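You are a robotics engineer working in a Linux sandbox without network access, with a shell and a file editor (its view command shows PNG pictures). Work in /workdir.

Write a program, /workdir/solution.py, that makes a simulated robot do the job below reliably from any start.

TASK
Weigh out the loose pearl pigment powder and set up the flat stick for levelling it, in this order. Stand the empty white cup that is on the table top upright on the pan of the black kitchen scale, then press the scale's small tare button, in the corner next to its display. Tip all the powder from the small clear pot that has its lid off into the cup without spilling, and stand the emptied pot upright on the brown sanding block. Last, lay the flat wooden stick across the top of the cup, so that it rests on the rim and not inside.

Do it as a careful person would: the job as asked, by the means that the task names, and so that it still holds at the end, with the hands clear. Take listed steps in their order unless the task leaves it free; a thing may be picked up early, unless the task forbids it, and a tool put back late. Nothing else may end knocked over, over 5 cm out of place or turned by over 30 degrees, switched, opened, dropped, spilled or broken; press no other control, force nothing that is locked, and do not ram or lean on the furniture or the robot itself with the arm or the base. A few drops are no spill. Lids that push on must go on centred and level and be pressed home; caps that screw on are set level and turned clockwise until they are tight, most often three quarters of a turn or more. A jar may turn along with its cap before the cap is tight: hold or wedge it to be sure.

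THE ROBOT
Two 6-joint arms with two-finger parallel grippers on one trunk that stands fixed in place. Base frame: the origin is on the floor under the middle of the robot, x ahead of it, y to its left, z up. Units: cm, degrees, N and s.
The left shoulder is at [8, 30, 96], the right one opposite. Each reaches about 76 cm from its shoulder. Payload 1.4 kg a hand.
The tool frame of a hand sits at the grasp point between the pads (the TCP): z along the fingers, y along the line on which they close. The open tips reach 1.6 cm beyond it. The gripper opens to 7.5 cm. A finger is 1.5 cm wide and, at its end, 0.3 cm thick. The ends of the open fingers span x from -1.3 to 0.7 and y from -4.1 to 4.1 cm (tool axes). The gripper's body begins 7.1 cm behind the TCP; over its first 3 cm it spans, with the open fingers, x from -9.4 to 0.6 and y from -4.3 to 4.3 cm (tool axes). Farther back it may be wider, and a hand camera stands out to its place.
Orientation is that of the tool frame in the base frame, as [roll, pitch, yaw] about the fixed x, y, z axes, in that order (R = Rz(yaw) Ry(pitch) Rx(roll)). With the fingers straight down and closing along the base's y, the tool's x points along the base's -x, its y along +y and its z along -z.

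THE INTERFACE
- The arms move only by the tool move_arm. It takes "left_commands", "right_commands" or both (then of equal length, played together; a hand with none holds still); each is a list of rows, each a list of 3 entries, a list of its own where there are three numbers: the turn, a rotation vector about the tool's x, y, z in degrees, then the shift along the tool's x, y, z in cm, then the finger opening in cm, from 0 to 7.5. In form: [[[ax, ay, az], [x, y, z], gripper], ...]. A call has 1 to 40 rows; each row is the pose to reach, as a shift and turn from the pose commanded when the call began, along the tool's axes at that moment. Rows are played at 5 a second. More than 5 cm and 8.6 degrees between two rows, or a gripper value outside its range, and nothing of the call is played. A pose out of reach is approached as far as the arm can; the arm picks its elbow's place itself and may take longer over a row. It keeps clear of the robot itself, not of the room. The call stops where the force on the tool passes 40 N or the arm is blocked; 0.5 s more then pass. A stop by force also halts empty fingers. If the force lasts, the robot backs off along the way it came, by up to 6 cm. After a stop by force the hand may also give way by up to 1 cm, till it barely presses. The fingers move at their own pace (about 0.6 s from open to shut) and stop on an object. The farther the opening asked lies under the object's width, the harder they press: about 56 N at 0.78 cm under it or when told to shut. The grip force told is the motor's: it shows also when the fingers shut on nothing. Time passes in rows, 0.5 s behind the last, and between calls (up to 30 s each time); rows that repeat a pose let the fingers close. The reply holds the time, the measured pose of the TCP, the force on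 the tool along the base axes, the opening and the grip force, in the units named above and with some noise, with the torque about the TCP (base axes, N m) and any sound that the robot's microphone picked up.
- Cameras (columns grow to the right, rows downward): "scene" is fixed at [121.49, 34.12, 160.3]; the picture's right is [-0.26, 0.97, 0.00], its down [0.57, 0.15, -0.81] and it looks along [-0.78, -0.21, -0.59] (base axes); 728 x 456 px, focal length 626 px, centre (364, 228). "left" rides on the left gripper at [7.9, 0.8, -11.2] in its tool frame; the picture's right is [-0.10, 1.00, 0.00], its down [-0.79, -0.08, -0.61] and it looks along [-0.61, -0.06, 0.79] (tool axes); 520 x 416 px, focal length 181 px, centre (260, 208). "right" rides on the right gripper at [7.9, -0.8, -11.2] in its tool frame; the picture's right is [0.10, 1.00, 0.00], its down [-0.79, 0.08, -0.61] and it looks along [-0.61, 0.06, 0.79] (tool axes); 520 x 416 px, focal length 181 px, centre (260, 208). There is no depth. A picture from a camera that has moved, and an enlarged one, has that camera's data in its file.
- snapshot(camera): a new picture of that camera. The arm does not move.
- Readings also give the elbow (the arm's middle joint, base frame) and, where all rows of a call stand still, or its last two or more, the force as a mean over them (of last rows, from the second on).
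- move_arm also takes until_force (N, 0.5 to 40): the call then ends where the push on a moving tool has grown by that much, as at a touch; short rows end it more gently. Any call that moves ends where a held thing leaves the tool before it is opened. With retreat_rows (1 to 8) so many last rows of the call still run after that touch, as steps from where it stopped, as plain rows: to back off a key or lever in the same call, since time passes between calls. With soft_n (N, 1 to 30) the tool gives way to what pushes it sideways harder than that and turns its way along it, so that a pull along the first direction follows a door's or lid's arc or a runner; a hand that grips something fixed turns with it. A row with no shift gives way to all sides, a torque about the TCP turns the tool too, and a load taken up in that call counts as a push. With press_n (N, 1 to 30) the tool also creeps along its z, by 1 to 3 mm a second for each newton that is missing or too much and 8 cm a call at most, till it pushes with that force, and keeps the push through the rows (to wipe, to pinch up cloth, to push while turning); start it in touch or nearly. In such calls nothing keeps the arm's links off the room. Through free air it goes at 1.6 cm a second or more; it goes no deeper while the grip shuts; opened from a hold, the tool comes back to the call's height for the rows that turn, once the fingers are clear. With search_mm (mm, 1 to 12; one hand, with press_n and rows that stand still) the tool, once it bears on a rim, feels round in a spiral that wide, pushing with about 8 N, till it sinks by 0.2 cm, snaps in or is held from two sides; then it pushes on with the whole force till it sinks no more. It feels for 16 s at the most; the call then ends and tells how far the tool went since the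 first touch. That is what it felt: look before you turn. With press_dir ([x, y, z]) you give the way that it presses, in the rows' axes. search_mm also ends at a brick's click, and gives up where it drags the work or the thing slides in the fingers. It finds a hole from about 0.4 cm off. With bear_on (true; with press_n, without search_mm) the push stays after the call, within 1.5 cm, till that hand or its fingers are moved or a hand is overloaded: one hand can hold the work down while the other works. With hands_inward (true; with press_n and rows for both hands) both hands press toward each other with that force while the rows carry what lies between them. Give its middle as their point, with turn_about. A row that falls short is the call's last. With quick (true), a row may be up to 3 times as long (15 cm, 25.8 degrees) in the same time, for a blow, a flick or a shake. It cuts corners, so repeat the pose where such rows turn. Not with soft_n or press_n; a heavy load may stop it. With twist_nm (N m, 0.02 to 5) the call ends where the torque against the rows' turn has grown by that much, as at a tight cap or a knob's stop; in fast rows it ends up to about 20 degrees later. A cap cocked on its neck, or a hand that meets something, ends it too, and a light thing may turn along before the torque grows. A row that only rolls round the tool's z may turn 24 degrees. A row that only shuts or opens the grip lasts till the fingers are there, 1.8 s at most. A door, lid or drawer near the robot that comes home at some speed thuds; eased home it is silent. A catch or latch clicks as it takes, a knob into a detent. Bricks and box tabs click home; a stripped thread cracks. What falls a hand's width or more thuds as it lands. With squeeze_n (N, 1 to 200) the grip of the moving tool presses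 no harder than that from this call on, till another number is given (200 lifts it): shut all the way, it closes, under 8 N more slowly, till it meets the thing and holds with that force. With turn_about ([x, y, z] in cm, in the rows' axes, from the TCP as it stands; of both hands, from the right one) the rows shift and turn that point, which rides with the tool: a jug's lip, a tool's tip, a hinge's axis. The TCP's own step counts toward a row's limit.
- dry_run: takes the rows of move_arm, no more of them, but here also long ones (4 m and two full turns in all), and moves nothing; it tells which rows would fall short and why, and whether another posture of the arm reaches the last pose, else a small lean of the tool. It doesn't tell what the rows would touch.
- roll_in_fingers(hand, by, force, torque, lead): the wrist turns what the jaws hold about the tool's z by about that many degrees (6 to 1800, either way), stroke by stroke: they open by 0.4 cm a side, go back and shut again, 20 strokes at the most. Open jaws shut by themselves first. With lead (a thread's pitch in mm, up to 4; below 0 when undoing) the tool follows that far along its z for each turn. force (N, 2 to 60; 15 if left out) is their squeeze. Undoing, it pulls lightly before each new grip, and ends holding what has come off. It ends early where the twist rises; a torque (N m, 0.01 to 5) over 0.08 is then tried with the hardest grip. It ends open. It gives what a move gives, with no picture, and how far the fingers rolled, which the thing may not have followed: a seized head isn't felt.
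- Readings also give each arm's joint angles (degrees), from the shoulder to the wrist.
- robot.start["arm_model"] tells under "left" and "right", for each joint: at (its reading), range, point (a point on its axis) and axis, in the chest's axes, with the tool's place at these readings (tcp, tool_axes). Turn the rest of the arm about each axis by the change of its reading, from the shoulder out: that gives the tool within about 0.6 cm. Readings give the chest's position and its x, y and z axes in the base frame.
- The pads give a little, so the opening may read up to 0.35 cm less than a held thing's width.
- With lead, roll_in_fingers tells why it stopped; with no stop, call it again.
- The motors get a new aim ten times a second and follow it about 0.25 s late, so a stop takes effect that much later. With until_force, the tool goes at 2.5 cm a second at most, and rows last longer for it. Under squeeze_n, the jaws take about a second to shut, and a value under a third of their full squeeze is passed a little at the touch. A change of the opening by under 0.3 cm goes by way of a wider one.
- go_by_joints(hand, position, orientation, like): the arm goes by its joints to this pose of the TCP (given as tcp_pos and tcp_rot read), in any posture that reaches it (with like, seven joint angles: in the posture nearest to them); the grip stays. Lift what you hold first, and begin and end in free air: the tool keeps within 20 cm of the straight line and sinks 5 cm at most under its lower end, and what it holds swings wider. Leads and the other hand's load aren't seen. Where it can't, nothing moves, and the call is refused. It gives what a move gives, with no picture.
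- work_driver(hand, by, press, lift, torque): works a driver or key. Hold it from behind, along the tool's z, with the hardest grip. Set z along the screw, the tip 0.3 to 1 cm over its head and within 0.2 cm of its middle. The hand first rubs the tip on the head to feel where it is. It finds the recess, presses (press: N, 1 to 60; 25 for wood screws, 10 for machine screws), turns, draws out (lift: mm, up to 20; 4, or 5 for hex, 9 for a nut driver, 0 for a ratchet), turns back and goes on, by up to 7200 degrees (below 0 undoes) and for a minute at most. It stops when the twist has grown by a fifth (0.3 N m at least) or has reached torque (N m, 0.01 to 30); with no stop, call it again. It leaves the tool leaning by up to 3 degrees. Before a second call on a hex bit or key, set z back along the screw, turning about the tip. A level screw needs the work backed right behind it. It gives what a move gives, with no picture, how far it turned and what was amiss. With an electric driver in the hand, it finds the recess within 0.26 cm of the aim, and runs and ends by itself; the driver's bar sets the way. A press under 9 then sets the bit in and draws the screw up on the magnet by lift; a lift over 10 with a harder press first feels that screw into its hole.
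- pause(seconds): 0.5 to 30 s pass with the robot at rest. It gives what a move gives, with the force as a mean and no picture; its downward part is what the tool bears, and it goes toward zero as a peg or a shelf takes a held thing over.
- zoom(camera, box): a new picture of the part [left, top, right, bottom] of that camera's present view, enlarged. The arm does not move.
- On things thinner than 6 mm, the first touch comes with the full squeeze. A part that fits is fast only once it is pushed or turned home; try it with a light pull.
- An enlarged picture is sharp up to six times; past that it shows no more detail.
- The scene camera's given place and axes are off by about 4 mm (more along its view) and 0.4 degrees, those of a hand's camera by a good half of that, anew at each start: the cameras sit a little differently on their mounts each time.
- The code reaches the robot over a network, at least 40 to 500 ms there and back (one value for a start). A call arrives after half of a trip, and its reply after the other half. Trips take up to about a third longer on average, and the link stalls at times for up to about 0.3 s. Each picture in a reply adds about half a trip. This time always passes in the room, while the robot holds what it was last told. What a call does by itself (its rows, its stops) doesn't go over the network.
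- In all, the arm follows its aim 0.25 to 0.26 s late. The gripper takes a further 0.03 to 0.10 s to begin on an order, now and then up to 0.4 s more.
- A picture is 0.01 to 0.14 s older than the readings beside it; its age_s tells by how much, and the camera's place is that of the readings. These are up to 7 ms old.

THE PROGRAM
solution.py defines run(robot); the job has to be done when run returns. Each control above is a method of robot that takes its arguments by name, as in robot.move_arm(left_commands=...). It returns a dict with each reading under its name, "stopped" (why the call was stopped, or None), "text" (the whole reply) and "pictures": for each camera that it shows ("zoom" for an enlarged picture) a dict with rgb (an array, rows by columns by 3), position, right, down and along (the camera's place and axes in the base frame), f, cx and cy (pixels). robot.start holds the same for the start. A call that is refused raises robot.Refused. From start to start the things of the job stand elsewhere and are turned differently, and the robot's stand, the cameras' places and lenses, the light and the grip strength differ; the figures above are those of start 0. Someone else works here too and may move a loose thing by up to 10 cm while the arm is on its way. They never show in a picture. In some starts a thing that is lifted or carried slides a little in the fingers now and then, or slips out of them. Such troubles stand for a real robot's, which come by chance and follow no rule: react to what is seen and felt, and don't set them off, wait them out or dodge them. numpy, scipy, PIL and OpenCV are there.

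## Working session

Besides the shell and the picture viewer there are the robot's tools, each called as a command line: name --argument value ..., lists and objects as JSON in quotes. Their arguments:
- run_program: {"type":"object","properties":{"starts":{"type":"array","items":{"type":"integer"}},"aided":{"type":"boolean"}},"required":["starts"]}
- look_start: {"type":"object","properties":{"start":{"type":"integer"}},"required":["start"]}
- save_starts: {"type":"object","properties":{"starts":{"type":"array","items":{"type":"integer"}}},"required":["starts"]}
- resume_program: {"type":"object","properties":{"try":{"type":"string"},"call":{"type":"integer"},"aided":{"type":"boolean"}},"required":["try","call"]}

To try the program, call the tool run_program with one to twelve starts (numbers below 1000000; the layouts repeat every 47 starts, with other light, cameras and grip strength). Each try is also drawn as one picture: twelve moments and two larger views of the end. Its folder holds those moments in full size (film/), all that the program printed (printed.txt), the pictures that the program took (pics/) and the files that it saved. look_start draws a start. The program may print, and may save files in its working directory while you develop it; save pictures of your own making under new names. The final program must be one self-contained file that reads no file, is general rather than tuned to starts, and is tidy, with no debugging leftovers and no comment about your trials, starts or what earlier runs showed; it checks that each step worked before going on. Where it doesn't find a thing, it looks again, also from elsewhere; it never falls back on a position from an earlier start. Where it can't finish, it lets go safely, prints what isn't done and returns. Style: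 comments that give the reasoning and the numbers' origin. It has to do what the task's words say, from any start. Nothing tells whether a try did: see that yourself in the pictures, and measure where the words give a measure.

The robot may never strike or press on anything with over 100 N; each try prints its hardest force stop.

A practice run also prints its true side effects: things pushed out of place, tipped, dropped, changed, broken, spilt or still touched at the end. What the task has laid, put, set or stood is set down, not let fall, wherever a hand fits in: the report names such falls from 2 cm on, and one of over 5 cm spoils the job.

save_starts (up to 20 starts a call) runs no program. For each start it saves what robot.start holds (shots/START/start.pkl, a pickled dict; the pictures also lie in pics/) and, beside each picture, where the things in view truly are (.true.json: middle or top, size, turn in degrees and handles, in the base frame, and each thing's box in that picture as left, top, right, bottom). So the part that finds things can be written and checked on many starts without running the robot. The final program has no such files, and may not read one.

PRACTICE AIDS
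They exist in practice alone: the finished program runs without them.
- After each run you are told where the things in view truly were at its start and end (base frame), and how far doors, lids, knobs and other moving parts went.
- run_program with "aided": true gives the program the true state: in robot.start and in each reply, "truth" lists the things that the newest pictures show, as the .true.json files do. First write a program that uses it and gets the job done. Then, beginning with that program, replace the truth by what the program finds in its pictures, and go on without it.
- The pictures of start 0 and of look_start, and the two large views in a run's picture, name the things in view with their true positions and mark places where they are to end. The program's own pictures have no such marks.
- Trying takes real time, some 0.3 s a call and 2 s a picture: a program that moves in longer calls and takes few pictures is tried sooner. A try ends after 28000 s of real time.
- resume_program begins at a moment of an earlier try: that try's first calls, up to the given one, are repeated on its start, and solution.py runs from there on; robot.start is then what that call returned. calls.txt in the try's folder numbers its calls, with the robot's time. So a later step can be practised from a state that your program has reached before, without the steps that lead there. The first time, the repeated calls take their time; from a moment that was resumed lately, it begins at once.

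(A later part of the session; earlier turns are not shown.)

```bash
cd /workdir && cat dev/parts/90_job*
```

```text
# ----------------------------------------------------------------------------------------------------- the job

USES = {"cup": ["cup"], "pot": ["pot", "pot on its side", "pot by its rim"], "stick": ["stick"]}
PARK = np.array([75.0, -25, 95, 70, 90, 0])  # folded and swung outward: off the bench and out of the scene's way
# Hand poses as (swing, distance, height over the bench, least pitch, yaw, roll), twice as high as the tins. Those
# for the calibration differ in every joint, so that the joints' errors can be told apart, and two are as flat as
# the hand is at work. Those for a search look behind the things from three sides.
CALIBRATING = [(0, 36, 23, 10, 0, 0), (-12, 44, 23, 10, -30, -70), (-10, 60, 23, 10, 0, -85), (-10, 64, 26, 75, 0, -90),
               (-8, 38, 23, 10, -35, 20), (10, 38, 23, 10, 35, -20), (12, 44, 23, 10, 30, 70), (0, 60, 23, 10, 0, 85),
               (0, 58, 26, 75, 0, 90)]
SEARCHING = [(0, 36, 23, 10, 0, 0), (0, 58, 23, 10, 0, 0), (25, 48, 23, 10, 0, 0)]


def regripped(way, hold):
    """The same way back from another hold on the thing."""
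    return shifted(hold, (way - way[0])[:, :3, 3])


def slid(old, new, by=1.2):
    """Whether a hold has changed by more than a thing settles, or seems to, as the fingers shut on it."""
    change = np.linalg.inv(old[0]) @ new[0]
    return np.linalg.norm(change[:3, 3]) > by or np.linalg.norm(turn_of(change)) > 15


def cup_on_pan(cup, scale, within=3.0):
    """Its foot, 2.9 cm in radius, is wholly on the pan and clear of the display up to 5 cm off the middle."""
    return np.linalg.norm(cup.foot - scale.at(PAN)) < within


def upside_down_over(pot, cup):
    return pot.frame[2, 2] < np.cos(np.radians(125)) and np.linalg.norm((pot.top - cup.top)[:2]) < 2.5


def rests_on(thing, stand):
    """Upright, with its middle well inside the stand's edges. The block is hardly wider than the pot."""
    room = (stand.size[0] - 3, stand.size[1] - 1.9, 0.5)
    return not thing.lies and (abs((thing.foot - stand.top) @ stand.frame[:3, :3]) < room).all()


def stick_on_rim(stick, cup):
    """Level at the rim's height and so near the middle that both ends stand well out over the rim."""
    return (abs((cup.top - stick.foot) @ stick.frame[:3, :3]) < (2.5, 1.5, 0.5)).all()


class Job:
    def __init__(self, robot):
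        self.arms = [Arm(robot, side) for side in ("left", "right")]
        self.eyes = Eyes(robot, self.arms)
        self.things, self.others = self.eyes.things, self.eyes.others
        # What is held, by which arm and how: `way` as last seen, `first_way` as gripped; `home` is where it stood.
        self.name = self.arm = self.grip = self.way = self.first_way = self.home = None
        self.faint = set()  # things that are known to be in place although they show poorly from close by
        self.tipped = self.emptied = False

    # Moving the empty hands. One arm works at a time and the other is parked, so they cannot meet.

    def parked(self, arm):
        return PARK * [arm.out * arm.axes[0, 2], 1, 1, 1, 1, 1]

    def move(self, arm, goal):
        arm.rise = 0.0
        if not play({arm: route(arm, goal, self.others())}):
            raise Trouble("the %s arm was stopped on its way" % arm.side)

    def park(self, arms):
        for arm in arms:
            if abs(arm.q - self.parked(arm)).max() > 10:
                self.move(arm, arm.true_pose(self.parked(arm)))

    def travel(self, arm, goal):
        self.park([other for other in self.arms if other is not arm])
        self.move(arm, goal)

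    def wake(self):
        """Before anything is known: lift the hands well over the bench's edge, fold the arms, swing them out."""
        play({arm: arm.readings_for(line(arm.now, shifted(arm.now, max(0.0, BENCH + 11 - arm.now[2, 3]) * UP), 2.5))
              for arm in self.arms})
        folded = {arm: np.r_[arm.q[0], PARK[1:]] for arm in self.arms}
        play({arm: thinned(arm, np.r_[np.linspace(arm.q, q, 30), np.linspace(q, self.parked(arm), 30)])
              for arm, q in folded.items()})

    # Looking.

    def overhead(self, arm, places):
        """Hand pictures from these places, each with the hand pointing down as far as it may and can."""
        middle = 0.8 * bearing(self.things["scale"].foot - arm.base) if "scale" in self.things else -20 * arm.out
        views = []
        for swing, distance, height, least, yaw, roll in places:
            goals = [arm.polar(middle + swing, distance, BENCH + height, pitch, yaw, roll)
                     for pitch in range(least, 90, 5)]
            for goal in [goal for goal in goals if arm.ease(goal) > 1.2][:1]:
                self.travel(arm, goal)
                views.append(self.eyes.hand_view(arm))
        return views

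    def calibrate(self, arm):
        """Take hand pictures until five match the bench: 30 figures for the arm's 24 errors. Returns them all."""
        views, cal = [], self.eyes.cal
        for aside in (0, 15, -15):
            views += self.overhead(arm, [(swing + aside * arm.out, *rest) for swing, *rest in CALIBRATING])
            if cal.count(arm) <= 5:
                cal.glean(views)
            if cal.count(arm) >= 5:
                return views
        raise Trouble("the %s hand's pictures cannot be matched to the bench" % arm.side)

    def prepare(self):
        """Find the things, calibrate both arms, and check the things with the corrected cameras."""
        self.wake()
        whole = self.eyes.whole()
        self.eyes.chart(whole)
        names = "tin 1", "tin 2", "cup", "scale", "stick", "block", "lid", "pot"  # what hides or carries comes first
        for name in names:
            self.eyes.seek(name, [whole])
        self.eyes.chart(whole)  # once more, now without the things
        views = [view for arm in self.arms for view in self.calibrate(arm)]
        self.park(self.arms)
        for view in views + [whole]:
            view.frame = view.correct(view.given)
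        for name, thing in list(self.things.items()):
            self.eyes.seek(name, [whole], thing.foot, 3)
            if not self.eyes.confirmed(name, views):
                del self.things[name]
        for name in names:
            if name not in self.things and name != "lid" and not self.eyes.seek(name, views[::3] + [whole]):
                if name.startswith("tin"):
                    self.hunt(name)
                else:
                    self.find(name)

    def hunt(self, name):
        """Search the whole bench with the scene camera, then with both hands' cameras as well; True if found."""
        views = [self.eyes.whole()]
        if self.eyes.seek(name, views, least=SURE, fallen=self.emptied):  # one view is too little to call a spill
            return True
        for arm in self.arms:
            views += self.overhead(arm, [(arm.out * swing, *rest) for swing, *rest in SEARCHING])
        self.park(self.arms)
        # A chance fit does not hold in all views. At last do without the scene, whose colours may be burnt out.
        return any(self.eyes.seek(name, some, least=SURE / 3, fallen=True) for some in (views, views[1:]))

    def find(self, name):
        """With the arms out of the way, look where the thing was, and then everywhere."""
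        self.park(self.arms)
        if name in self.things and self.eyes.look(name, self.eyes.views(self.things[name].top)):
            return
        if not self.hunt(name):
            raise Trouble("the %s is nowhere to be seen" % name)

    def see(self, name, arm=None):
        if not self.eyes.look(name, self.eyes.views(self.things[name].top, arm, learn=False)):
            self.find(name)
        return self.things[name]

    def still_there(self, name, views):
        """True: a thing is so near its old place that the plan holds; False: it is elsewhere; None: missing."""
        old = self.things[name]
        if self.eyes.look(name, views) is False and name not in self.faint:
            return None
        return bool(self.things[name].shift_from(old) < 1.5)

    def find_missing(self, name):
        """If a thing that did not show from close by has not moved, only the close view was poor."""
        old = self.things[name]
        self.find(name)
        if self.things[name].shift_from(old) < 1:
            self.faint.add(name)

    # Taking, carrying and setting down.

    def take(self, name, uses, then):
        """Pick a thing up. It is looked at from the stand-off, and again with the fingers round it."""
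        for _ in range(7):
            arm, self.things[name], grip, way = plan_take(self.arms, self.things[name], uses, self.others(name), then)
            if abs(arm.gap - grip.opening) > 0.3:
                arm.fingers(grip.opening, 2)
            self.travel(arm, self.things[name].frame @ way[-1])
            there = self.still_there(name, self.eyes.views(self.things[name].top, arm))
            if there:
                arm.go(*(self.things[name].frame @ way[:0:-1]))
                arm.go(self.things[name].frame @ way[0], step=0.5, within=0.2)
                there = self.still_there(name, self.eyes.views(self.things[name].top, arm, learn=False))
                if there and arm.settle(self.things[name].frame @ way[0], 0.35) and self.lift(arm, name, grip, way):
                    self.faint.discard(name)
                    return
                self.withdraw(arm, grip, way)
                self.see(name, arm)
            elif there is None:
                self.find_missing(name)
        raise Trouble("the %s could not be picked up" % name)

    def lift(self, arm, name, grip, way):
        """Shut the fingers and lift by 2.5 cm; True if the thing came along as it was gripped, else set it back."""
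        thing = self.things[name]
        arm.fingers(0, 5, grip.squeeze, 3)
        note("gap", arm.gap)
        if not grip.holds(arm.gap):
            return False
        self.arm, self.name, self.grip = arm, name, grip
        stands = [t.top for t in self.others(name) if t.kind == "tin" and t.distance(thing.foot) < 0.5]
        self.home = stands[0] if stands else np.r_[thing.foot[:2], level_under(thing, self.others(name))]
        self.way = self.first_way = regripped(way, np.linalg.inv(thing.frame) @ arm.now)
        self.carry(line(arm.now, drawn_in(arm, shifted(arm.now, 2.5 * UP)), 0.6))
        views = self.eyes.views(thing.top, arm, learn=False)
        in_hand = self.feel(views)
        stayed = likeness(thing.kind, thing.frame[None], views)[0][0] > max(ENOUGH[thing.kind], in_hand)
        note("left behind", stayed)
        if not stayed and not slid(self.first_way, self.way, 2.2 if name == "cup" else 1.2):  # a pinch draws the rim in
            return True
        self.name, self.things[name] = None, thing
        arm.go(thing.frame @ (way if stayed else self.way)[0], step=0.6)
        return False

    def feel(self, views):
        """Update the pose of the held thing and the hold on it; returns how well it shows."""
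        expected = Thing(self.name, self.arm.now @ np.linalg.inv(self.way[0]), -1)
        thing = self.eyes.in_hand(self.name, expected.frame, self.arm.now, views) or expected
        self.things[self.name] = thing
        self.way = regripped(self.way, np.linalg.inv(thing.frame) @ self.arm.now)
        return thing.score

    def carry(self, poses):
        done = self.arm.follow(poses)
        self.things[self.name] = Thing(self.name, self.arm.now @ np.linalg.inv(self.way[0]))
        if "left the tool" in self.arm.reply["text"] or not self.grip.holds(self.arm.gap):
            raise Lost()
        if not done:
            raise Hindered()

    def arrived(self, target):
        """Look at the goal of a carry and at the held thing; True if the goal is where it was thought to be."""
        views = self.eyes.views((self.things[target].top + self.things[self.name].top) / 2, self.arm, radius=18)
        there = target == self.name or self.still_there(target, views)
        if there is None:
            raise Hindered(target)
        self.feel(views)
        if target == "cup" and not there and not cup_on_pan(self.things["cup"], self.things["scale"]):
            raise Hindered()  # it has to go back on the pan first
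        return there

    def withdraw(self, arm, grip, way):
        """Open gently and go back the way the hand came to a thing."""
        if arm.grip != grip.opening:
            arm.fingers(grip.opening, 2, steps=4)
        arm.go(*(arm.now @ np.linalg.inv(way[0]) @ way[1:]), step=0.8)

    def plan_release(self, spot):
        """(Carry, tool poses from the release back, the thing as it will stand).

        If it has swivelled so that the hand cannot set it down level, it is set down at the slant that the hand
        had when it took it, if need be from a little higher, but always from under 2 cm.
        """
        unswivelled = regripped(self.first_way, pose(self.first_way[0, :3, :3], self.way[0, :3, 3]))
        for way, rise in ((self.way, 0), (unswivelled, 0), (unswivelled, 0.7), (unswivelled, 1.4)):
            thing = Thing(self.name, self.arm.now @ np.linalg.inv(way[0]))
            _, carry, release = plan_put(self.arm, thing, self.grip, way, spot + rise * UP, self.others(self.name))
            if carry is not None:
                note("release", way is unswivelled, rise)
                return carry, release, Thing(self.name, pose((release[0] @ np.linalg.inv(way[0]))[:3, :3], spot))
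        raise Hindered()

    def lowered(self, level, target):
        """Break a long way down with a second look, at a height that clears the block even if it has been moved."""
        by = self.things[self.name].foot[2] - level - (SIZES["block"][2] + 0.5)
        if by < 4:
            return True
        self.carry(line(self.arm.now, shifted(self.arm.now, -by * UP)))
        return self.arrived(target)

    def put(self, spot, target):
        """Stand the held thing on `spot()`, a place that moves with the thing named `target`."""
        arm, name = self.arm, self.name
        for _ in range(4):
            self.carry(self.plan_release(spot())[0])
            if self.arrived(target) and self.lowered(spot()[2], target):
                break
        else:
            raise Hindered()
        carry, release, thing = self.plan_release(spot())
        # Aim 2 mm high: to let a thing down by that much is gentler than to press it on its stand.
        goal, above = (shifted(release[0], height * UP) for height in (0.2, 1.4))
        if np.linalg.norm(turn_of(np.linalg.inv(goal) @ arm.now)) > 15:
            self.carry(carry)
        self.carry(line(arm.now, above))
        arm.settle(above, 0.4)
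        arm.go(goal, step=0.35, within=0.3)
        self.name, self.things[name] = None, thing
        self.withdraw(arm, self.grip, release)

    def put_back(self):
        """Stand the held thing where it stood or, if that is out of reach with this hold, a little nearer."""
        inward = -heading(bearing(self.home - self.arm.base))
        for nearer in (0, 1.5, 3 if self.home[2] < BENCH + 1 else 0):
            try:
                return self.put(lambda: self.home + nearer * inward, self.name)
            except Hindered:
                pass
        raise Trouble("the %s cannot be put back" % self.name)

    def recover(self):
        """After a thing has slipped out: open, draw back and find it again."""
        name, self.name = self.name, None
        note("LOST", name, self.arm.reply["stopped"], self.arm.gap)
        self.withdraw(self.arm, self.grip, self.way)
        del self.things[name]
        self.park(self.arms)
        if not self.hunt(name):
            raise Trouble("the %s slipped out of the fingers and was not found in a pose to be picked up from" % name)
        if self.things[name].lies and not self.emptied:
            raise Trouble("the pot slipped out of the fingers and fell over with the powder in it")

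    def attempt(self, step, complaint):
        """Repeat a step that takes a thing and stands it down, until it reports that it has worked."""
        for _ in range(5):
            try:
                try:
                    if step():
                        return
                except Hindered as missing:
                    note("HINDERED", missing.args)
                    self.put_back()
                    for name in missing.args:
                        self.find_missing(name)
            except Lost:
                self.recover()
        raise Trouble(complaint)

    def bring(self, name, target, point, done):
        """Move a thing to a point of another one, until a look at it shows `done(thing, target)`."""
        def spot():
            return self.things[target].at(point)

        def then(arm, thing, grip, way):
            return plan_put(arm, thing, grip, way, spot(), self.others(name))[0]

        def step():
            if target == "cup":
                self.restore_cup()
            if target == "block" and self.things[name].lies:
                self.onto_tin(name)
            self.take(name, USES[name], then)
            self.put(spot, target)
            return done(self.see(name, self.arm), self.things[target])

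        self.attempt(step, "the %s does not stay on the %s" % (name, target))

    def onto_tin(self, name):
        """Set the pot or the stick on a free tin, away from the cup. Up there a level hand has room for its camera."""
        other = self.things["stick" if name == "pot" else "pot"]
        tins = [(tin.distance(self.things["cup"].top), key) for key, tin in self.things.items()
                if tin.kind == "tin" and tin.distance(other.foot) > 2]
        if not tins:
            raise Trouble("there is nothing high to set the %s on" % name)
        self.bring(name, max(tins)[1], SIZES["tin"][2] * UP, rests_on)

    # The steps.

    def place_cup(self):
        self.bring("cup", "scale", PAN, lambda cup, scale: cup_on_pan(cup, scale, 2.0))

    def restore_cup(self):
        """Stand the cup on the pan again if it or the scale has been moved; True if that was needed."""
        cup = self.things["cup"]
        if cup_on_pan(cup, self.things["scale"]) or cup_on_pan(cup, self.see("scale")):
            return False
        if cup.distance(self.things["stick"].foot) < 1:
            self.onto_tin("stick")
        self.place_cup()
        return True

    def tare(self):
        """Press until the button clicks. It travels 2 mm; the rest of the depth makes the soft arm bear on it."""
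        for depth in (0.6, 0.8, 1.0, 1.2, 1.2):
            self.restore_cup()
            button = self.things["scale"].at(BUTTON)
            arm, way = plan_press(self.arms, button, self.others("scale"))
            if arm.grip:
                arm.fingers(0, 4, 10)
            self.travel(arm, way[-1])
            views = self.eyes.views(self.things["scale"].top, arm)
            there = {name: self.still_there(name, views) for name in ("scale", "cup")}
            for name in there:
                if there[name] is None:
                    self.find_missing(name)
            if not all(there.values()):
                continue
            way = shifted(way, self.things["scale"].at(BUTTON) - button)
            arm.go(way[1], step=0.8, within=0.2)
            arm.go(shifted(way[0], -depth * UP), step=0.3)
            heard = arm.reply["text"]
            note("pressed", (arm.now - way[0])[:3, 3], "click" in heard)
            arm.go(way[-1])
            if "click" in heard + arm.reply["text"]:
                return
        raise Trouble("the tare button gave no click")

    def plan_tipping(self, arm, pot, grip, way):
        """(Cost, carry to the cup, poses of the pour)."""
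        cost, poses = plan_pour(arm, way[0], self.things["cup"], self.others("pot"))
        if poses is None:
            return cost, None, None
        beside_cup = shifted(poses[0] @ np.linalg.inv(way[0]), -1.8 * UP)  # a carry ends 1.8 cm or more over its goal
        more, carry = plan_carry(arm, pot, grip, way[0], beside_cup, self.others("pot"))
        return cost + more, carry, poses

    def ready_to_tip(self):
        """(Carry, poses of the pour) for the pot as it is held now. A changed hold is renewed, not poured with."""
        _, carry, poses = self.plan_tipping(self.arm, self.things["pot"], self.grip, self.way)
        if carry is None or slid(self.first_way, self.way):
            raise Hindered()
        return carry, poses

    def tip(self):
        """Take the pot, turn it upside down over the cup and stand it back; True if it is empty."""
        if self.restore_cup() and not self.tipped:
            self.tare()
        if self.things["pot"].foot[2] < BENCH + 8:
            self.onto_tin("pot")
        self.take("pot", ["pour"], lambda *plan: self.plan_tipping(*plan)[0])
        for _ in range(4):
            self.carry(self.ready_to_tip()[0])
            if self.arrived("cup"):
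                break
        else:
            raise Hindered()
        poses = self.ready_to_tip()[1]
        self.tipped = True
        # From 70 degrees on at a third of the pace, so that the powder trickles; then rock out what clings.
        slowly = [blend(a, b, 3) for a, b in zip(poses[7:], poses[8:])]
        self.carry(np.concatenate([line(self.arm.now, poses[0]), poses[1:8]] + slowly))
        self.carry(poses[[-2, -3, -2, -1, -1] * 2])
        self.emptied, before = upside_down_over(self.things["pot"], self.things["cup"]), self.way
        note("tipped", len(poses) * 10 - 10, (self.arm.now - poses[-1])[:3, 3], self.emptied)
        self.carry(poses[::-1])
        # The pot was where the readings put it only if it still sits in the fingers as it did.
        self.arrived("pot")
        self.emptied = self.emptied and not slid(before, self.way)
        self.put_back()
        self.see("pot", self.arm)
        return self.emptied

    def pour(self):
        self.attempt(lambda: self.emptied or self.tip(), "the pot could not be emptied")

    def place_pot(self):
        self.bring("pot", "block", SIZES["block"][2] * UP, rests_on)

    def place_stick(self):
        self.bring("stick", "cup", SIZES["cup"][2] * UP, stick_on_rim)

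    def finish(self):
        """With the hands clear, look at everything once more and put right what has not held."""
        for _ in range(3):
            self.park(self.arms)
            scale, cup, block, pot, stick = (self.see(name) for name in ("scale", "cup", "block", "pot", "stick"))
            if not rests_on(pot, block):
                self.place_pot()
            elif not (stick_on_rim(stick, cup) and cup_on_pan(cup, scale, 4.0)):
                self.place_stick()
            else:
                return
        raise Trouble("the things do not stay as they were set")

    def give_up(self):
        """Set down whatever is held, where it came from or else right below, and clear the hands."""
        try:
            if self.name:
                self.put_back()
        except Trouble:
            thing = self.things[self.name]
            height = apply(thing.frame, thing.solid())[:, 2].min() - level_under(thing, self.others(self.name))
            self.arm.go(shifted(self.arm.now, (0.2 - height) * UP), step=0.5)
            self.withdraw(self.arm, self.grip, self.way)
        except Lost:
            self.withdraw(self.arm, self.grip, self.way)
        self.park(self.arms)


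def run(robot):
    job = Job(robot)
    steps = [("finding the things", job.prepare),
             ("standing the cup on the scale", job.place_cup),
             ("pressing tare", job.tare),
             ("tipping the powder into the cup", job.pour),
             ("standing the pot on the block", job.place_pot),
             ("laying the stick across the cup", job.place_stick),
             ("the last check", job.finish)]
    for k, (_, step) in enumerate(steps):
        try:
            step()
        except (Trouble, robot.Refused) as reason:
            print("Stopped: %s. Not done: %s." % (reason, ", ".join(what for what, _ in steps[k:])))
            note(traceback.format_exc())
            try:
                job.give_up()
            except (Trouble, robot.Refused) as reason:
                print("The hands could not be cleared: %s." % reason)
            return
    print("Done: the powder is in the tared cup, the pot is on the block and the stick lies across the rim.")
```

View /workdir/dev/m0.png

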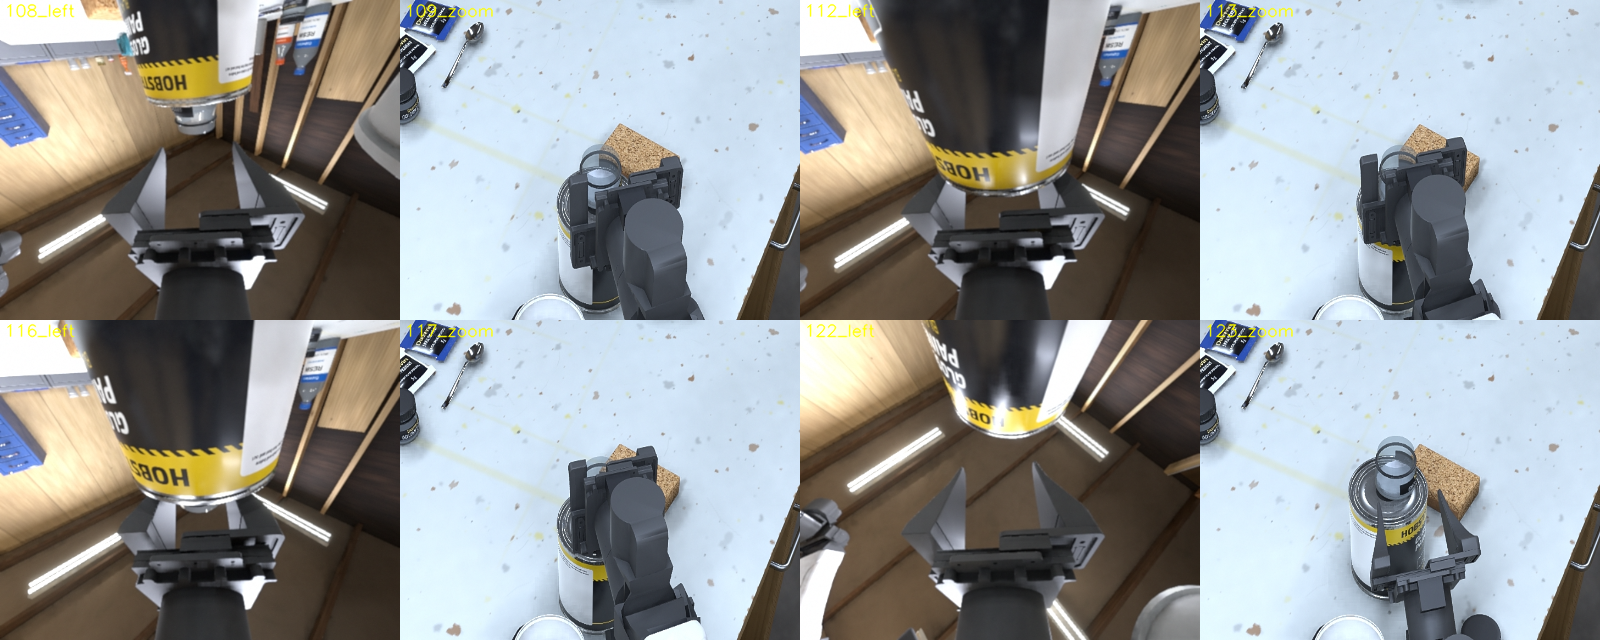

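```bash
cd /workdir && cat dev/parts/35_things.py dev/parts/37_eyes.py
```

```text
# ------------------------------------------------------------------------------------------------------ things

# Half length, half width and height. A thing's own frame sits in the middle of its foot, x along its length.
# The two paint tins carry the pot and the stick; the lid is the pot's and is only to be avoided.
SIZES = {"cup": (4.4, 4.4, 9.5), "pot": (2.8, 2.8, 4.4), "tin": (5.4, 5.4, 11.8), "lid": (2.75, 2.75, 1.1),
         "block": (5.5, 3.1, 3.0), "stick": (10.0, 1.25, 0.2), "scale": (11.0, 8.5, 1.8)}
ROUND = ("cup", "pot", "tin", "lid")
TAPER = {"cup": 0.155}  # cm of radius per cm of height
LYING = 95  # tilt of a fallen pot: its neck is narrower than its foot, so the mouth dips
PAN, BUTTON, DISPLAY = (1.8, 0, 1.8), (-8.6, -5.5, 2.1), (-8.5, 0, 1.8)  # in the scale's frame
RESTS_ON = {"cup": ("scale",), "pot": ("tin", "block", "scale"), "stick": ("tin", "cup", "scale", "block")}

# Scores of `likeness`. A thing in plain sight gets 0.3 to 0.5, and wrong places get 0 or less. The clear pot
# shows little but its black ring and the glossy scale mirrors the lamps, so less is asked of these two.
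ENOUGH = {"cup": 0.22, "pot": 0.03, "tin": 0.2, "lid": 0.25, "block": 0.18, "stick": 0.22, "scale": 0.17}
SURE = 0.2  # asked of any thing at an unexpected place, when only one camera has seen it there
RAISED = 0.12  # one camera cannot tell "on a tin" from "on the bench behind it"; this favours the former


class Thing:
    def __init__(self, kind, frame, score=1.0):
        self.kind, self.frame, self.score = kind, frame, score
        self.size = SIZES[kind]

    def at(self, point):
        return apply(self.frame, [point])[0]

    @property
    def foot(self):
        return self.frame[:3, 3]

    @property
    def top(self):
        return self.at(self.size[2] * UP)

    @property
    def yaw(self):
        return bearing(self.frame[:3, 0])

    @property
    def lies(self):
        return self.frame[2, 2] < 0.5

    def turned_like(self, other):
        """The same thing with its axes, as far as its symmetry allows, along those of another."""
        by = bearing(other.frame[:3, 0] @ self.frame[:3, :3])
        by = by if self.kind in ROUND else 180 * round(by / 180)
        return Thing(self.kind, self.frame @ pose(about(2, by)), self.score)

    def shift_from(self, other):
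        """How far its ends lie from another's."""
        return max(np.linalg.norm(self.at((x, 0, 0)) - other.at((x, 0, 0))) for x in (-self.size[0], self.size[0]))

    def distance(self, points):
        """From these points to its surface; below 0 inside."""
        local = (points - self.foot) @ self.frame[:3, :3]
        length, width, height = self.size
        if self.kind in ROUND:
            taper = TAPER.get(self.kind, 0) * np.clip(height - local[..., 2], 0, height)
            side = np.hypot(local[..., 0], local[..., 1]) - length + taper
        else:
            x, y = abs(local[..., 0]) - length, abs(local[..., 1]) - width
            side = np.hypot(x.clip(0), y.clip(0)) + np.maximum(x, y).clip(max=0)
        rise = abs(local[..., 2] - height / 2) - height / 2
        return np.hypot(side.clip(0), rise.clip(0)) + np.maximum(side, rise).clip(max=0)

    def solid(self, step=1.0):
        """Points all through the thing, about `step` apart, in its own frame."""
        length, width, height = self.size
        spans = (-length, length), (-width, width), (0, height)
        points = grid(*[np.linspace(a, b, int((b - a) / step) + 2) for a, b in spans])
        return points[self.distance(apply(self.frame, points)) < 0.2 * step]


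def strokes(points):
    """The pieces (..., n, 2, 3) of a line through the points."""
    return np.stack([points[..., :-1, :], points[..., 1:, :]], -2)


def rounded(length, width, corner, z, n, centre=(0, 0)):
    """A rectangle with round corners, as n strokes of one length."""
    outward = heading(np.arange(2.5, 360, 5))
    points = corner * outward + np.sign(outward) * (length - corner, width - corner, 0) + (*centre, z)
    points = np.vstack([points, points[:1]])
    way = np.r_[0, np.linalg.norm(np.diff(points, axis=0), axis=1).cumsum()]
    return strokes(np.transpose([np.interp(np.linspace(0, way[-1], n + 1), way, c) for c in points.T]))


def looks(kind, eyes):
    """What a thing shows to cameras at these places of its frame: its edges, and (colour, share, points).

    A share over 0 asks for that colour at the points, one under 0 for its absence. The figures are the radii
    and heights of the things' rims, steps and markings, and the numbers of strokes to draw them with.
    """
    length, width, height = SIZES[kind]
    taper = TAPER.get(kind, 0)
    facing, away, above = bearing(eyes)[:, None], np.hypot(eyes[:, :1], eyes[:, 1:2]), eyes[:, 2:]

    def wall(radius, z, across, whole=False):
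        """Points of a round wall; `across` runs from -1 to 1 between its two outlines, or all round."""
        half = np.degrees(np.arccos(np.clip((radius + taper * (above - z)) / away, -0.9, 0.9)))
        angle = facing + across * np.where(whole, 180, half)
        return np.asarray(radius)[..., None] * heading(angle) + np.asarray(z)[..., None] * UP

    def ring(radius, z, n, whole=False):
        return strokes(wall(radius, z, np.linspace(-1, 1, n + 1), whole))

    def end(radius, z, n):
        """The outline of a round end: its far half if the end faces the camera, else its near half."""
        far = (above - z) * (z - height / 2) > 0
        return strokes(radius * heading(facing + 180 * far + np.linspace(-80, 80, n + 1)) + z * UP)

    def sides(low, high, n):
        radius, z = np.linspace(low, high, n + 1).T
        return np.concatenate([strokes(wall(radius, z, side)) for side in (-1, 1)], 1)

    def circle(radius, z, n):
        return rounded(radius, radius, radius, z, n)[:, 0]

    def border(by, z, n):
        return rounded(length + by, width + by, width / 2, z, n)[:, 0]

    if kind == "cup":  # white, with a rolled rim and a step in its wall
        across, z = grid(np.linspace(-0.7, 0.7, 5), [2, 4, 6, 8.5]).T
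        edges = [ring(4.28, 9.42, 36, above > 9.42), ring(3.8, 6.15, 10), ring(2.85, 0.1, 8),
                 sides((2.9, 0.4), (3.65, 5.8), 5), sides((3.85, 6.4), (4.15, 9.1), 3)]
        paints = [("pale", 0.4, wall(2.8 + taper * z, z, across)),
                  ("pale", 0.3, wall(3.6, 9.0, np.linspace(-1, 1, 16), above > 9.0))]
    elif kind == "pot":  # clear, with a black ring below its neck whose far half shows from 13 degrees above
        whole = above > 3.22 + 0.23 * away
        edges = [ring(2.65, 3.22, 28, whole), end(2.45, 4.4, 12), end(2.6, 0.12, 12),
                 sides((2.78, 0.7), (2.78, 2.4), 3)]
        band = wall(2.65, 3.22, np.linspace(-1, 1, 30), whole)
        paints = [("dark", 0.4, band), ("line", 0.4, band)]
    elif kind == "tin":  # with a yellow band round the top of its label
        edges = [ring(5.3, height, 28, above > height), ring(5.35, 0.2, 14), sides((5.3, 1), (5.3, 11), 7)]
        paints = [("warm", 0.5, wall(5.3, 10.5, np.linspace(-0.8, 0.8, 12))),
                  ("warm", -0.5, wall(5.3, 5, np.linspace(-0.8, 0.8, 6)))]
    elif kind == "lid":
        edges = [ring(2.7, height, 20, True), ring(2.75, 0, 10)]
        paints = [("dark", 0.5, circle(1.8, height, 8)), ("dark", -0.5, circle(4, 0.5, 12))]
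    elif kind == "block":  # its top, and the lower edges of the sides that face the camera
        top = rounded(length, width, 0.3, height, 36)
        outward = np.cross(top[:, 1] - top[:, 0], UP)
        near = (eyes @ outward.T > (top[:, 0] * outward).sum(1))[..., None, None]
        edges = [np.broadcast_to(top, (len(eyes),) + top.shape), top - near * (height - 0.15) * UP]
        paints = [("warm", 0.7, grid(np.linspace(-4.8, 4.8, 5), [-2.4, 0, 2.4], [height])),
                  ("warm", -0.7, border(3.0, 1.5, 16))]
    elif kind == "stick":
        edges = [rounded(length, width, width, 0.1, 60)]
        paints = [("warm", 0.7, grid(np.linspace(-9.2, 9.2, 9), [-0.6, 0.6], [0.1])),
                  ("warm", -0.4, border(0.9, 0.1, 20))]
    else:  # the scale's black top, its pale display and its button
        edges = [rounded(length, width, 2.0, height, 48), rounded(1.22, 3.02, 0.01, height, 24, DISPLAY[:2]),
                 rounded(0.85, 0.85, 0.85, 2.05, 10, BUTTON[:2])]
        paints = [("dark", 0.6, grid(np.linspace(-10, 10, 5), np.linspace(-7.5, 7.5, 4), [height])),
                  ("dark", -0.6, border(2.5, 0.9, 20)), ("pale", 0.2, DISPLAY + grid([0], [-2.4, 2.4], [0]))]
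    return np.concatenate(edges, -3), paints


def likeness(kind, frames, views, coarse=0.1, colours=True):
    """(How well the views show such a thing at each pose, how many whole outlines' worth of it is in sight).

    The score is the mean agreement of its strokes with the pictures' edges, less the shares of the colours
    that are wrong. `coarse` is the misfit, in cm, that still counts as agreement.
    """
    sums, counts = 0, 0
    for view in views:
        eyes = ((view.eye - frames[:, :3, 3])[:, None] @ frames[:, :3, :3])[:, 0]
        distance = np.linalg.norm(eyes, axis=1)
        per_cm = view.lens[0, 0] / np.median(distance)
        edges, paints = looks(kind, eyes)
        ends = apply(frames, edges.reshape(edges.shape[:-3] + (-1, 3)))
        pixels, seen = view.sees((ends[:, 0::2] + ends[:, 1::2]) / 2)
        along = view.project(ends)[0] @ (1, 1j)
        along = (along[:, 1::2] - along[:, 0::2]) ** 2
        blur = 2 ** int(np.clip(round(np.log2(coarse * per_cm)), 0, 3))
        field = cv2.remap(view.edges(blur), pixels, None, cv2.INTER_LINEAR)
        terms = [((field[..., 0] * along.real + field[..., 1] * along.imag) / (abs(along) + 1e-9), seen)]
        for name, share, points in paints if colours else []:
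            pixels, seen = view.sees(apply(frames, points))
            paint = cv2.remap(view.paint(name, per_cm), pixels, None, cv2.INTER_LINEAR)
            terms.append((share * (paint - (share > 0)), seen))
        # A flat top tells nothing from under 9 degrees above it, and counts in full from 17 degrees on. The
        # pot's ring, 0.3 cm wide, melts away in a hand's picture as it shrinks from 2 pixels to 1.5.
        weight = 1.0 if kind in ROUND else np.clip((eyes[:, 2] - SIZES[kind][2]) / distance / 0.15 - 1, 0, 1)
        if kind == "pot" and view.arm:
            weight = np.clip(2 * (0.3 * view.lens[0, 0] / distance - 1.5), 0, 1)
        sums = sums + weight * np.array([(value * seen).mean(1) for value, seen in terms])
        counts = counts + weight * np.array([seen.mean(1) for _, seen in terms])
    # A scrap of outline fits anywhere, so the score fades where less than half of one is in sight.
    score = (sums / np.maximum(counts, 0.05)).sum(0) * np.minimum(1, counts[0] / 0.5)
    return score - 0.3 * np.clip(1 - counts[0] / 0.25, 0, 1), counts[0]


def refine(kind, frame, views, spread):
    """The best pose near this one; `spread` is the doubt about its turn and place, along the base's axes.

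    Each round scatters poses about the best eighth of the round before, and looks more sharply as they close in.
    """
    random, mean, sigma = np.random.default_rng(0), np.zeros(6), np.ones(6)
    spread = np.array(spread, float)
    reach = spread * np.r_[[np.radians(max(SIZES[kind]))] * 3, 1, 1, 1]

    def moved(by):
        return pose(turn(by[..., :3]) @ frame[:3, :3], frame[:3, 3] + by[..., 3:])

    for _ in range(9):
        samples = (mean + sigma * random.normal(size=(40 * np.count_nonzero(spread), 6))) * (spread > 0)
        scores = likeness(kind, moved(samples * spread), views, 0.5 * (sigma * reach).max())[0]
        best = samples[np.argsort(0.003 * (samples ** 2).sum(1) - scores)[:len(samples) // 8]]
        mean, sigma = best.mean(0), 0.25 * sigma + 0.75 * best.std(0)
    return Thing(kind, moved(mean * spread), likeness(kind, moved(mean * spread)[None], views)[0][0])


def free_places(kind, feet, others, lying):
    """Of these places on the bench, those with room for such a thing, raised to what it would rest on."""
    for other in sorted(others, key=lambda thing: thing.top[2]):
        outside = other.distance(feet * (1, 1, 0) + (other.top[2] - 0.05) * UP)
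        if other.kind in RESTS_ON.get(kind, ()) and not (lying and other.kind == "tin"):
            feet[outside < 0, 2] = other.top[2]
        if other.kind != "stick" and kind not in RESTS_ON.get(other.kind, ()):
            apart = (feet[:, 2] >= other.top[2]) | (feet[:, 2] + SIZES[kind][2] < other.foot[2])
            feet = feet[apart | (outside > SIZES[kind][1] - 1)]
    return feet


def search(kind, centre, radius, views, others, front, lying=False):
    """The likeliest pose of a thing within `radius` of a place; None if there is no room for it."""
    # Steps of place and turn that move an outline by less than the width of its finest part, and the turns to
    # try: up to a right angle either way, as the scale's display faces the robot and the rest are symmetric.
    step, turn_step, span = {"scale": (1.2, 8, 88), "block": (1.0, 15, 90), "stick": (0.7, 4, 90),
                             "pot": (0.42, 15, 180) if lying else (0.3, 0, 0)}.get(kind, (0.5, 0, 0))
    feet = grid(*[np.arange(-radius, radius + step, step)] * 2, [0])
    feet = feet[np.linalg.norm(feet, axis=1) <= radius] + (*centre[:2], BENCH)
    feet = free_places(kind, feet[(feet[:, 0] > front) & (feet[:, 0] < FAR)], others, lying)
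    if kind == "stick":  # it has many turns to try, so leave out the places that do not look like wood
        sights = [(view.paint("warm", 1), *view.sees(feet[None])) for view in views]
        warm = [seen & (cv2.remap(paint, pixels, None, cv2.INTER_LINEAR) > 0.1) for paint, pixels, seen in sights]
        feet = feet[(np.any(warm, 0) | ~np.any([seen for _, _, seen in sights], 0) & (radius < 20))[0]]
    if not len(feet):
        return None
    stances = pose(about(2, np.arange(-span, span + 1, turn_step or 1)))
    if lying:
        stances = stances @ pose(about(1, LYING), (-SIZES[kind][2] / 2, 0, SIZES[kind][0]))
    batches = np.array_split(feet, len(feet) * len(stances) // 1500 + 1)
    scores = np.concatenate([likeness(kind, shifted(stances, part[:, None]).reshape(-1, 4, 4), views, 0.35 * step)[0]
                             for part in batches]).reshape(len(feet), -1)
    frames, favour = shifted(stances[scores.argmax(1)], feet), RAISED * (feet[:, 2] > BENCH + 8)
    scores, found = scores.max(1) + favour, []
    for _ in range(6):  # the best of the coarse scores need not be the best of the sharp ones
        k = scores.argmax()
        found.append((refine(kind, frames[k], views, [0, 0, turn_step / 2, step / 2, step / 2, 0]), favour[k]))
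        apart = (feet - feet[k]) @ frames[k, :3, :3] / (SIZES[kind][0] / SIZES[kind][1], 1, 1)
        scores[np.linalg.norm(apart, axis=1) < 3 * step] = -np.inf
    return max(found, key=lambda pair: pair[0].score + pair[1])[0]


def search_held(kind, expected, tool, views):
    """The likeliest pose of a held thing, which may have slid along the pads and swivelled between them."""
    # The cup and the stick are pinched at one end and can hang askew; the pot is held across its middle.
    turn_step, spread = {"cup": (4, [3, 3, 0, 0.4, 0.4, 0.4]), "pot": (7.5, [1.5, 1.5, 0, 0.2, 0.2, 0.2]),
                         "stick": (2, [1, 1, 2, 0.5, 0.5, 0.1])}[kind]
    near = refine(kind, expected, views, spread)
    along = np.arange(-3.5, 3.6, 0.5)  # any farther, and it would be out of the pads
    slides = grid(along, [0], along, np.arange(-32, 33, turn_step))
    frames = tool @ pose(about(1, slides[:, 3]), slides[:, :3]) @ np.linalg.inv(tool) @ expected
    between = Thing(kind, np.eye(4)).distance(apply(np.linalg.inv(frames) @ tool, [(0, 0, 0)])[:, 0]) < 1.0
    scores, shown = likeness(kind, frames, views, 0.3)
    scores = scores * np.sqrt(shown) - 0.02 * np.linalg.norm(slides[:, :3], axis=1) - 0.003 * abs(slides[:, 3])
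    best = np.argsort(np.where(between, -scores, np.inf))[:3]
    far = max((refine(kind, frames[k], views, spread) for k in best), key=lambda thing: thing.score)
    # A slide must fit clearly better; all the more for the pot, whose ring the black fingers can mimic.
    return far if far.score > near.score + (0.25 if kind == "pot" else 0.08) else near


class Eyes:
    """Takes the pictures and keeps `things`, the last seen pose of everything on the bench, by name."""

    def __init__(self, robot, arms):
        self.robot, self.arms, self.things = robot, arms, {}
        self.cal = Calibration(arms)
        self.size = np.array(robot.start["pictures"]["scene"]["rgb"].shape[1::-1] * 2)  # width, height, twice

    def others(self, name=None):
        return [thing for key, thing in self.things.items() if key != name]

    def zoom(self, box):
        return self.robot.zoom(camera="scene", box=[float(b) for b in box])["pictures"]["zoom"]

    def scene_view(self, picture):
        return View(picture, lambda given: given @ self.cal.scene, self.arms)

    def whole(self):
        """All of the scene at twice the camera's resolution, which the spots and the pot's ring need."""
        plain = self.robot.snapshot(camera="scene")["pictures"]["scene"]
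        tiles = [self.zoom(self.size * [i, j, i + 1, j + 1] / 2) for j in (0, 1) for i in (0, 1)]
        return self.scene_view(mosaic(plain, tiles))

    def close_up(self, point, radius):
        whole = self.scene_view(self.robot.start["pictures"]["scene"])
        pixel, depth = whole.project(point)
        half = radius * whole.lens[0, 0] / depth
        pixel = pixel.clip(0, self.size[:2])
        return self.scene_view(self.zoom(np.clip(np.r_[pixel - half, pixel + half], 0, self.size)))

    def hand_view(self, arm, learn=True):
        """With `learn`, the picture also goes into the calibration."""
        picture, q = self.robot.snapshot(camera=arm.side)["pictures"][arm.side], arm.q

        def correct(given):
            return arm.true_pose(q) @ np.linalg.inv(arm.forward(q)) @ given @ arm.mount

        view = View(picture, correct, self.arms, arm)
        self.veil([view])
        return View(picture, correct, self.arms, arm) if learn and self.cal.add(view) else view

    def views(self, point, arm=None, learn=True, radius=16):
        """The hand's picture and the scene round a point. 16 cm take in a thing that was moved by 10."""
        return ([self.hand_view(arm, learn)] if arm else []) + [self.close_up(point, radius)]

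    def veil(self, views, name=None):
        """Mark what the arms, and all things but the named one, hide in these views."""
        for view in views:
            view.cover(self.others(name))

    def chart(self, view):
        self.veil([view])
        self.cal.map = BenchMap(view)

    def seek(self, name, views, centre=(55, 0), radius=75, least=0.0, fallen=False):
        """Search these views, by default over all that the arms reach; True if the thing is there.

        `least` is asked of its score times the share of it that is in sight.
        """
        kind, old = name.split()[0], self.things.get(name)
        self.veil(views, name)
        found = [search(kind, centre, radius, views, self.others(name), self.cal.map.front, lying)
                 for lying in ([False, True] if fallen and kind == "pot" else [False])]
        note("seek", name, [(t.foot, round(float(t.score), 2), t.lies) for t in found if t])
        found = [thing for thing in found if thing and thing.score > ENOUGH[kind]
                 and thing.score * min(1, likeness(kind, thing.frame[None], views)[1][0]) > least]
        if found:
            best = max(found, key=lambda thing: thing.score - 0.05 * thing.lies)  # it has more ways to fit by luck
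            self.things[name] = best.turned_like(old) if old else best
        return bool(found)

    def confirmed(self, name, views):
        """Whether one of the hands' views shows the thing too. To one camera, a piece of clutter can look like it."""
        thing = self.things[name]
        for view in sorted(views, key=lambda view: np.linalg.norm(view.eye - thing.top)):
            self.veil([view], name)
            score, shown = likeness(thing.kind, thing.frame[None], [view], 0.3)
            view.maps.clear()  # they are large, and there are many views
            if score * shown > 0.15:
                return True
        note("NOT CONFIRMED", name)
        return False

    def fit_near(self, old, views):
        """(The thing fitted near a pose, how much higher than believed the hand must stand for that fit).

        Things stand at known heights, so they show the few millimetres that the calibration leaves open.
        """
        hand, believed, fits = views[0], views[0].frame, []
        spread = [0, 0, 4 if old.lies else 0 if old.kind in ROUND else 1.5, 0.3, 0.3, 0]
        for rise in np.linspace(-0.66, 0.66, 7) if hand.arm else [0.0]:
            hand.frame = shifted(believed, rise * UP)
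            fits.append((refine(old.kind, old.frame, views, spread), rise))
        hand.frame = believed
        return max(fits, key=lambda fit: fit[0].score - 0.2 * fit[1] ** 2)

    def look(self, name, views):
        """Look where a thing was, and round it as far as it may have been moved (10 cm, plus 2).

        True: seen; None: its place is hidden; False: gone.
        """
        old, believed = self.things[name], views[0].frame
        self.veil(views, name)
        thing, rise = self.fit_near(old, views)
        far = search(old.kind, old.foot, 12, views, self.others(name), self.cal.map.front, old.lies)
        if far:
            far, far_rise = self.fit_near(far.turned_like(old), views)
            note("far", name, far.foot, round(float(far.score), 2), "near", round(float(thing.score), 2))
            if far.score > max(min(SURE, ENOUGH[old.kind] + 0.1), thing.score + 0.08):  # clearly the better fit
                thing, rise = far, far_rise
        views[0].frame = shifted(believed, rise * UP)
        # The hand's shadow can spoil the colours, so a good outline will do too; but the pot has too little of one.
        (outline,), (shown,) = likeness(old.kind, thing.frame[None], views, colours=False)
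        note("look", name, thing.foot, round(float(thing.score), 2), "outline", round(float(outline), 2), "rise", rise)
        if thing.score < ENOUGH[old.kind] and (outline < 0.3 or old.kind == "pot"):
            views[0].frame = believed
            return None if shown < 0.45 else False
        self.things[name] = thing
        if views[0].arm:
            views[0].arm.rise += rise
        return True

    def in_hand(self, name, expected, tool, views):
        """The pose of a held thing; None if it does not show between the fingers."""
        self.veil(views, name)
        thing = search_held(name, expected, tool, views)
        note("in hand", name, thing.foot, (np.linalg.inv(expected) @ thing.frame)[:3, 3], turn_of(np.linalg.inv(expected) @ thing.frame), round(float(thing.score), 2))
        return thing if thing.score > ENOUGH[name] else None
```

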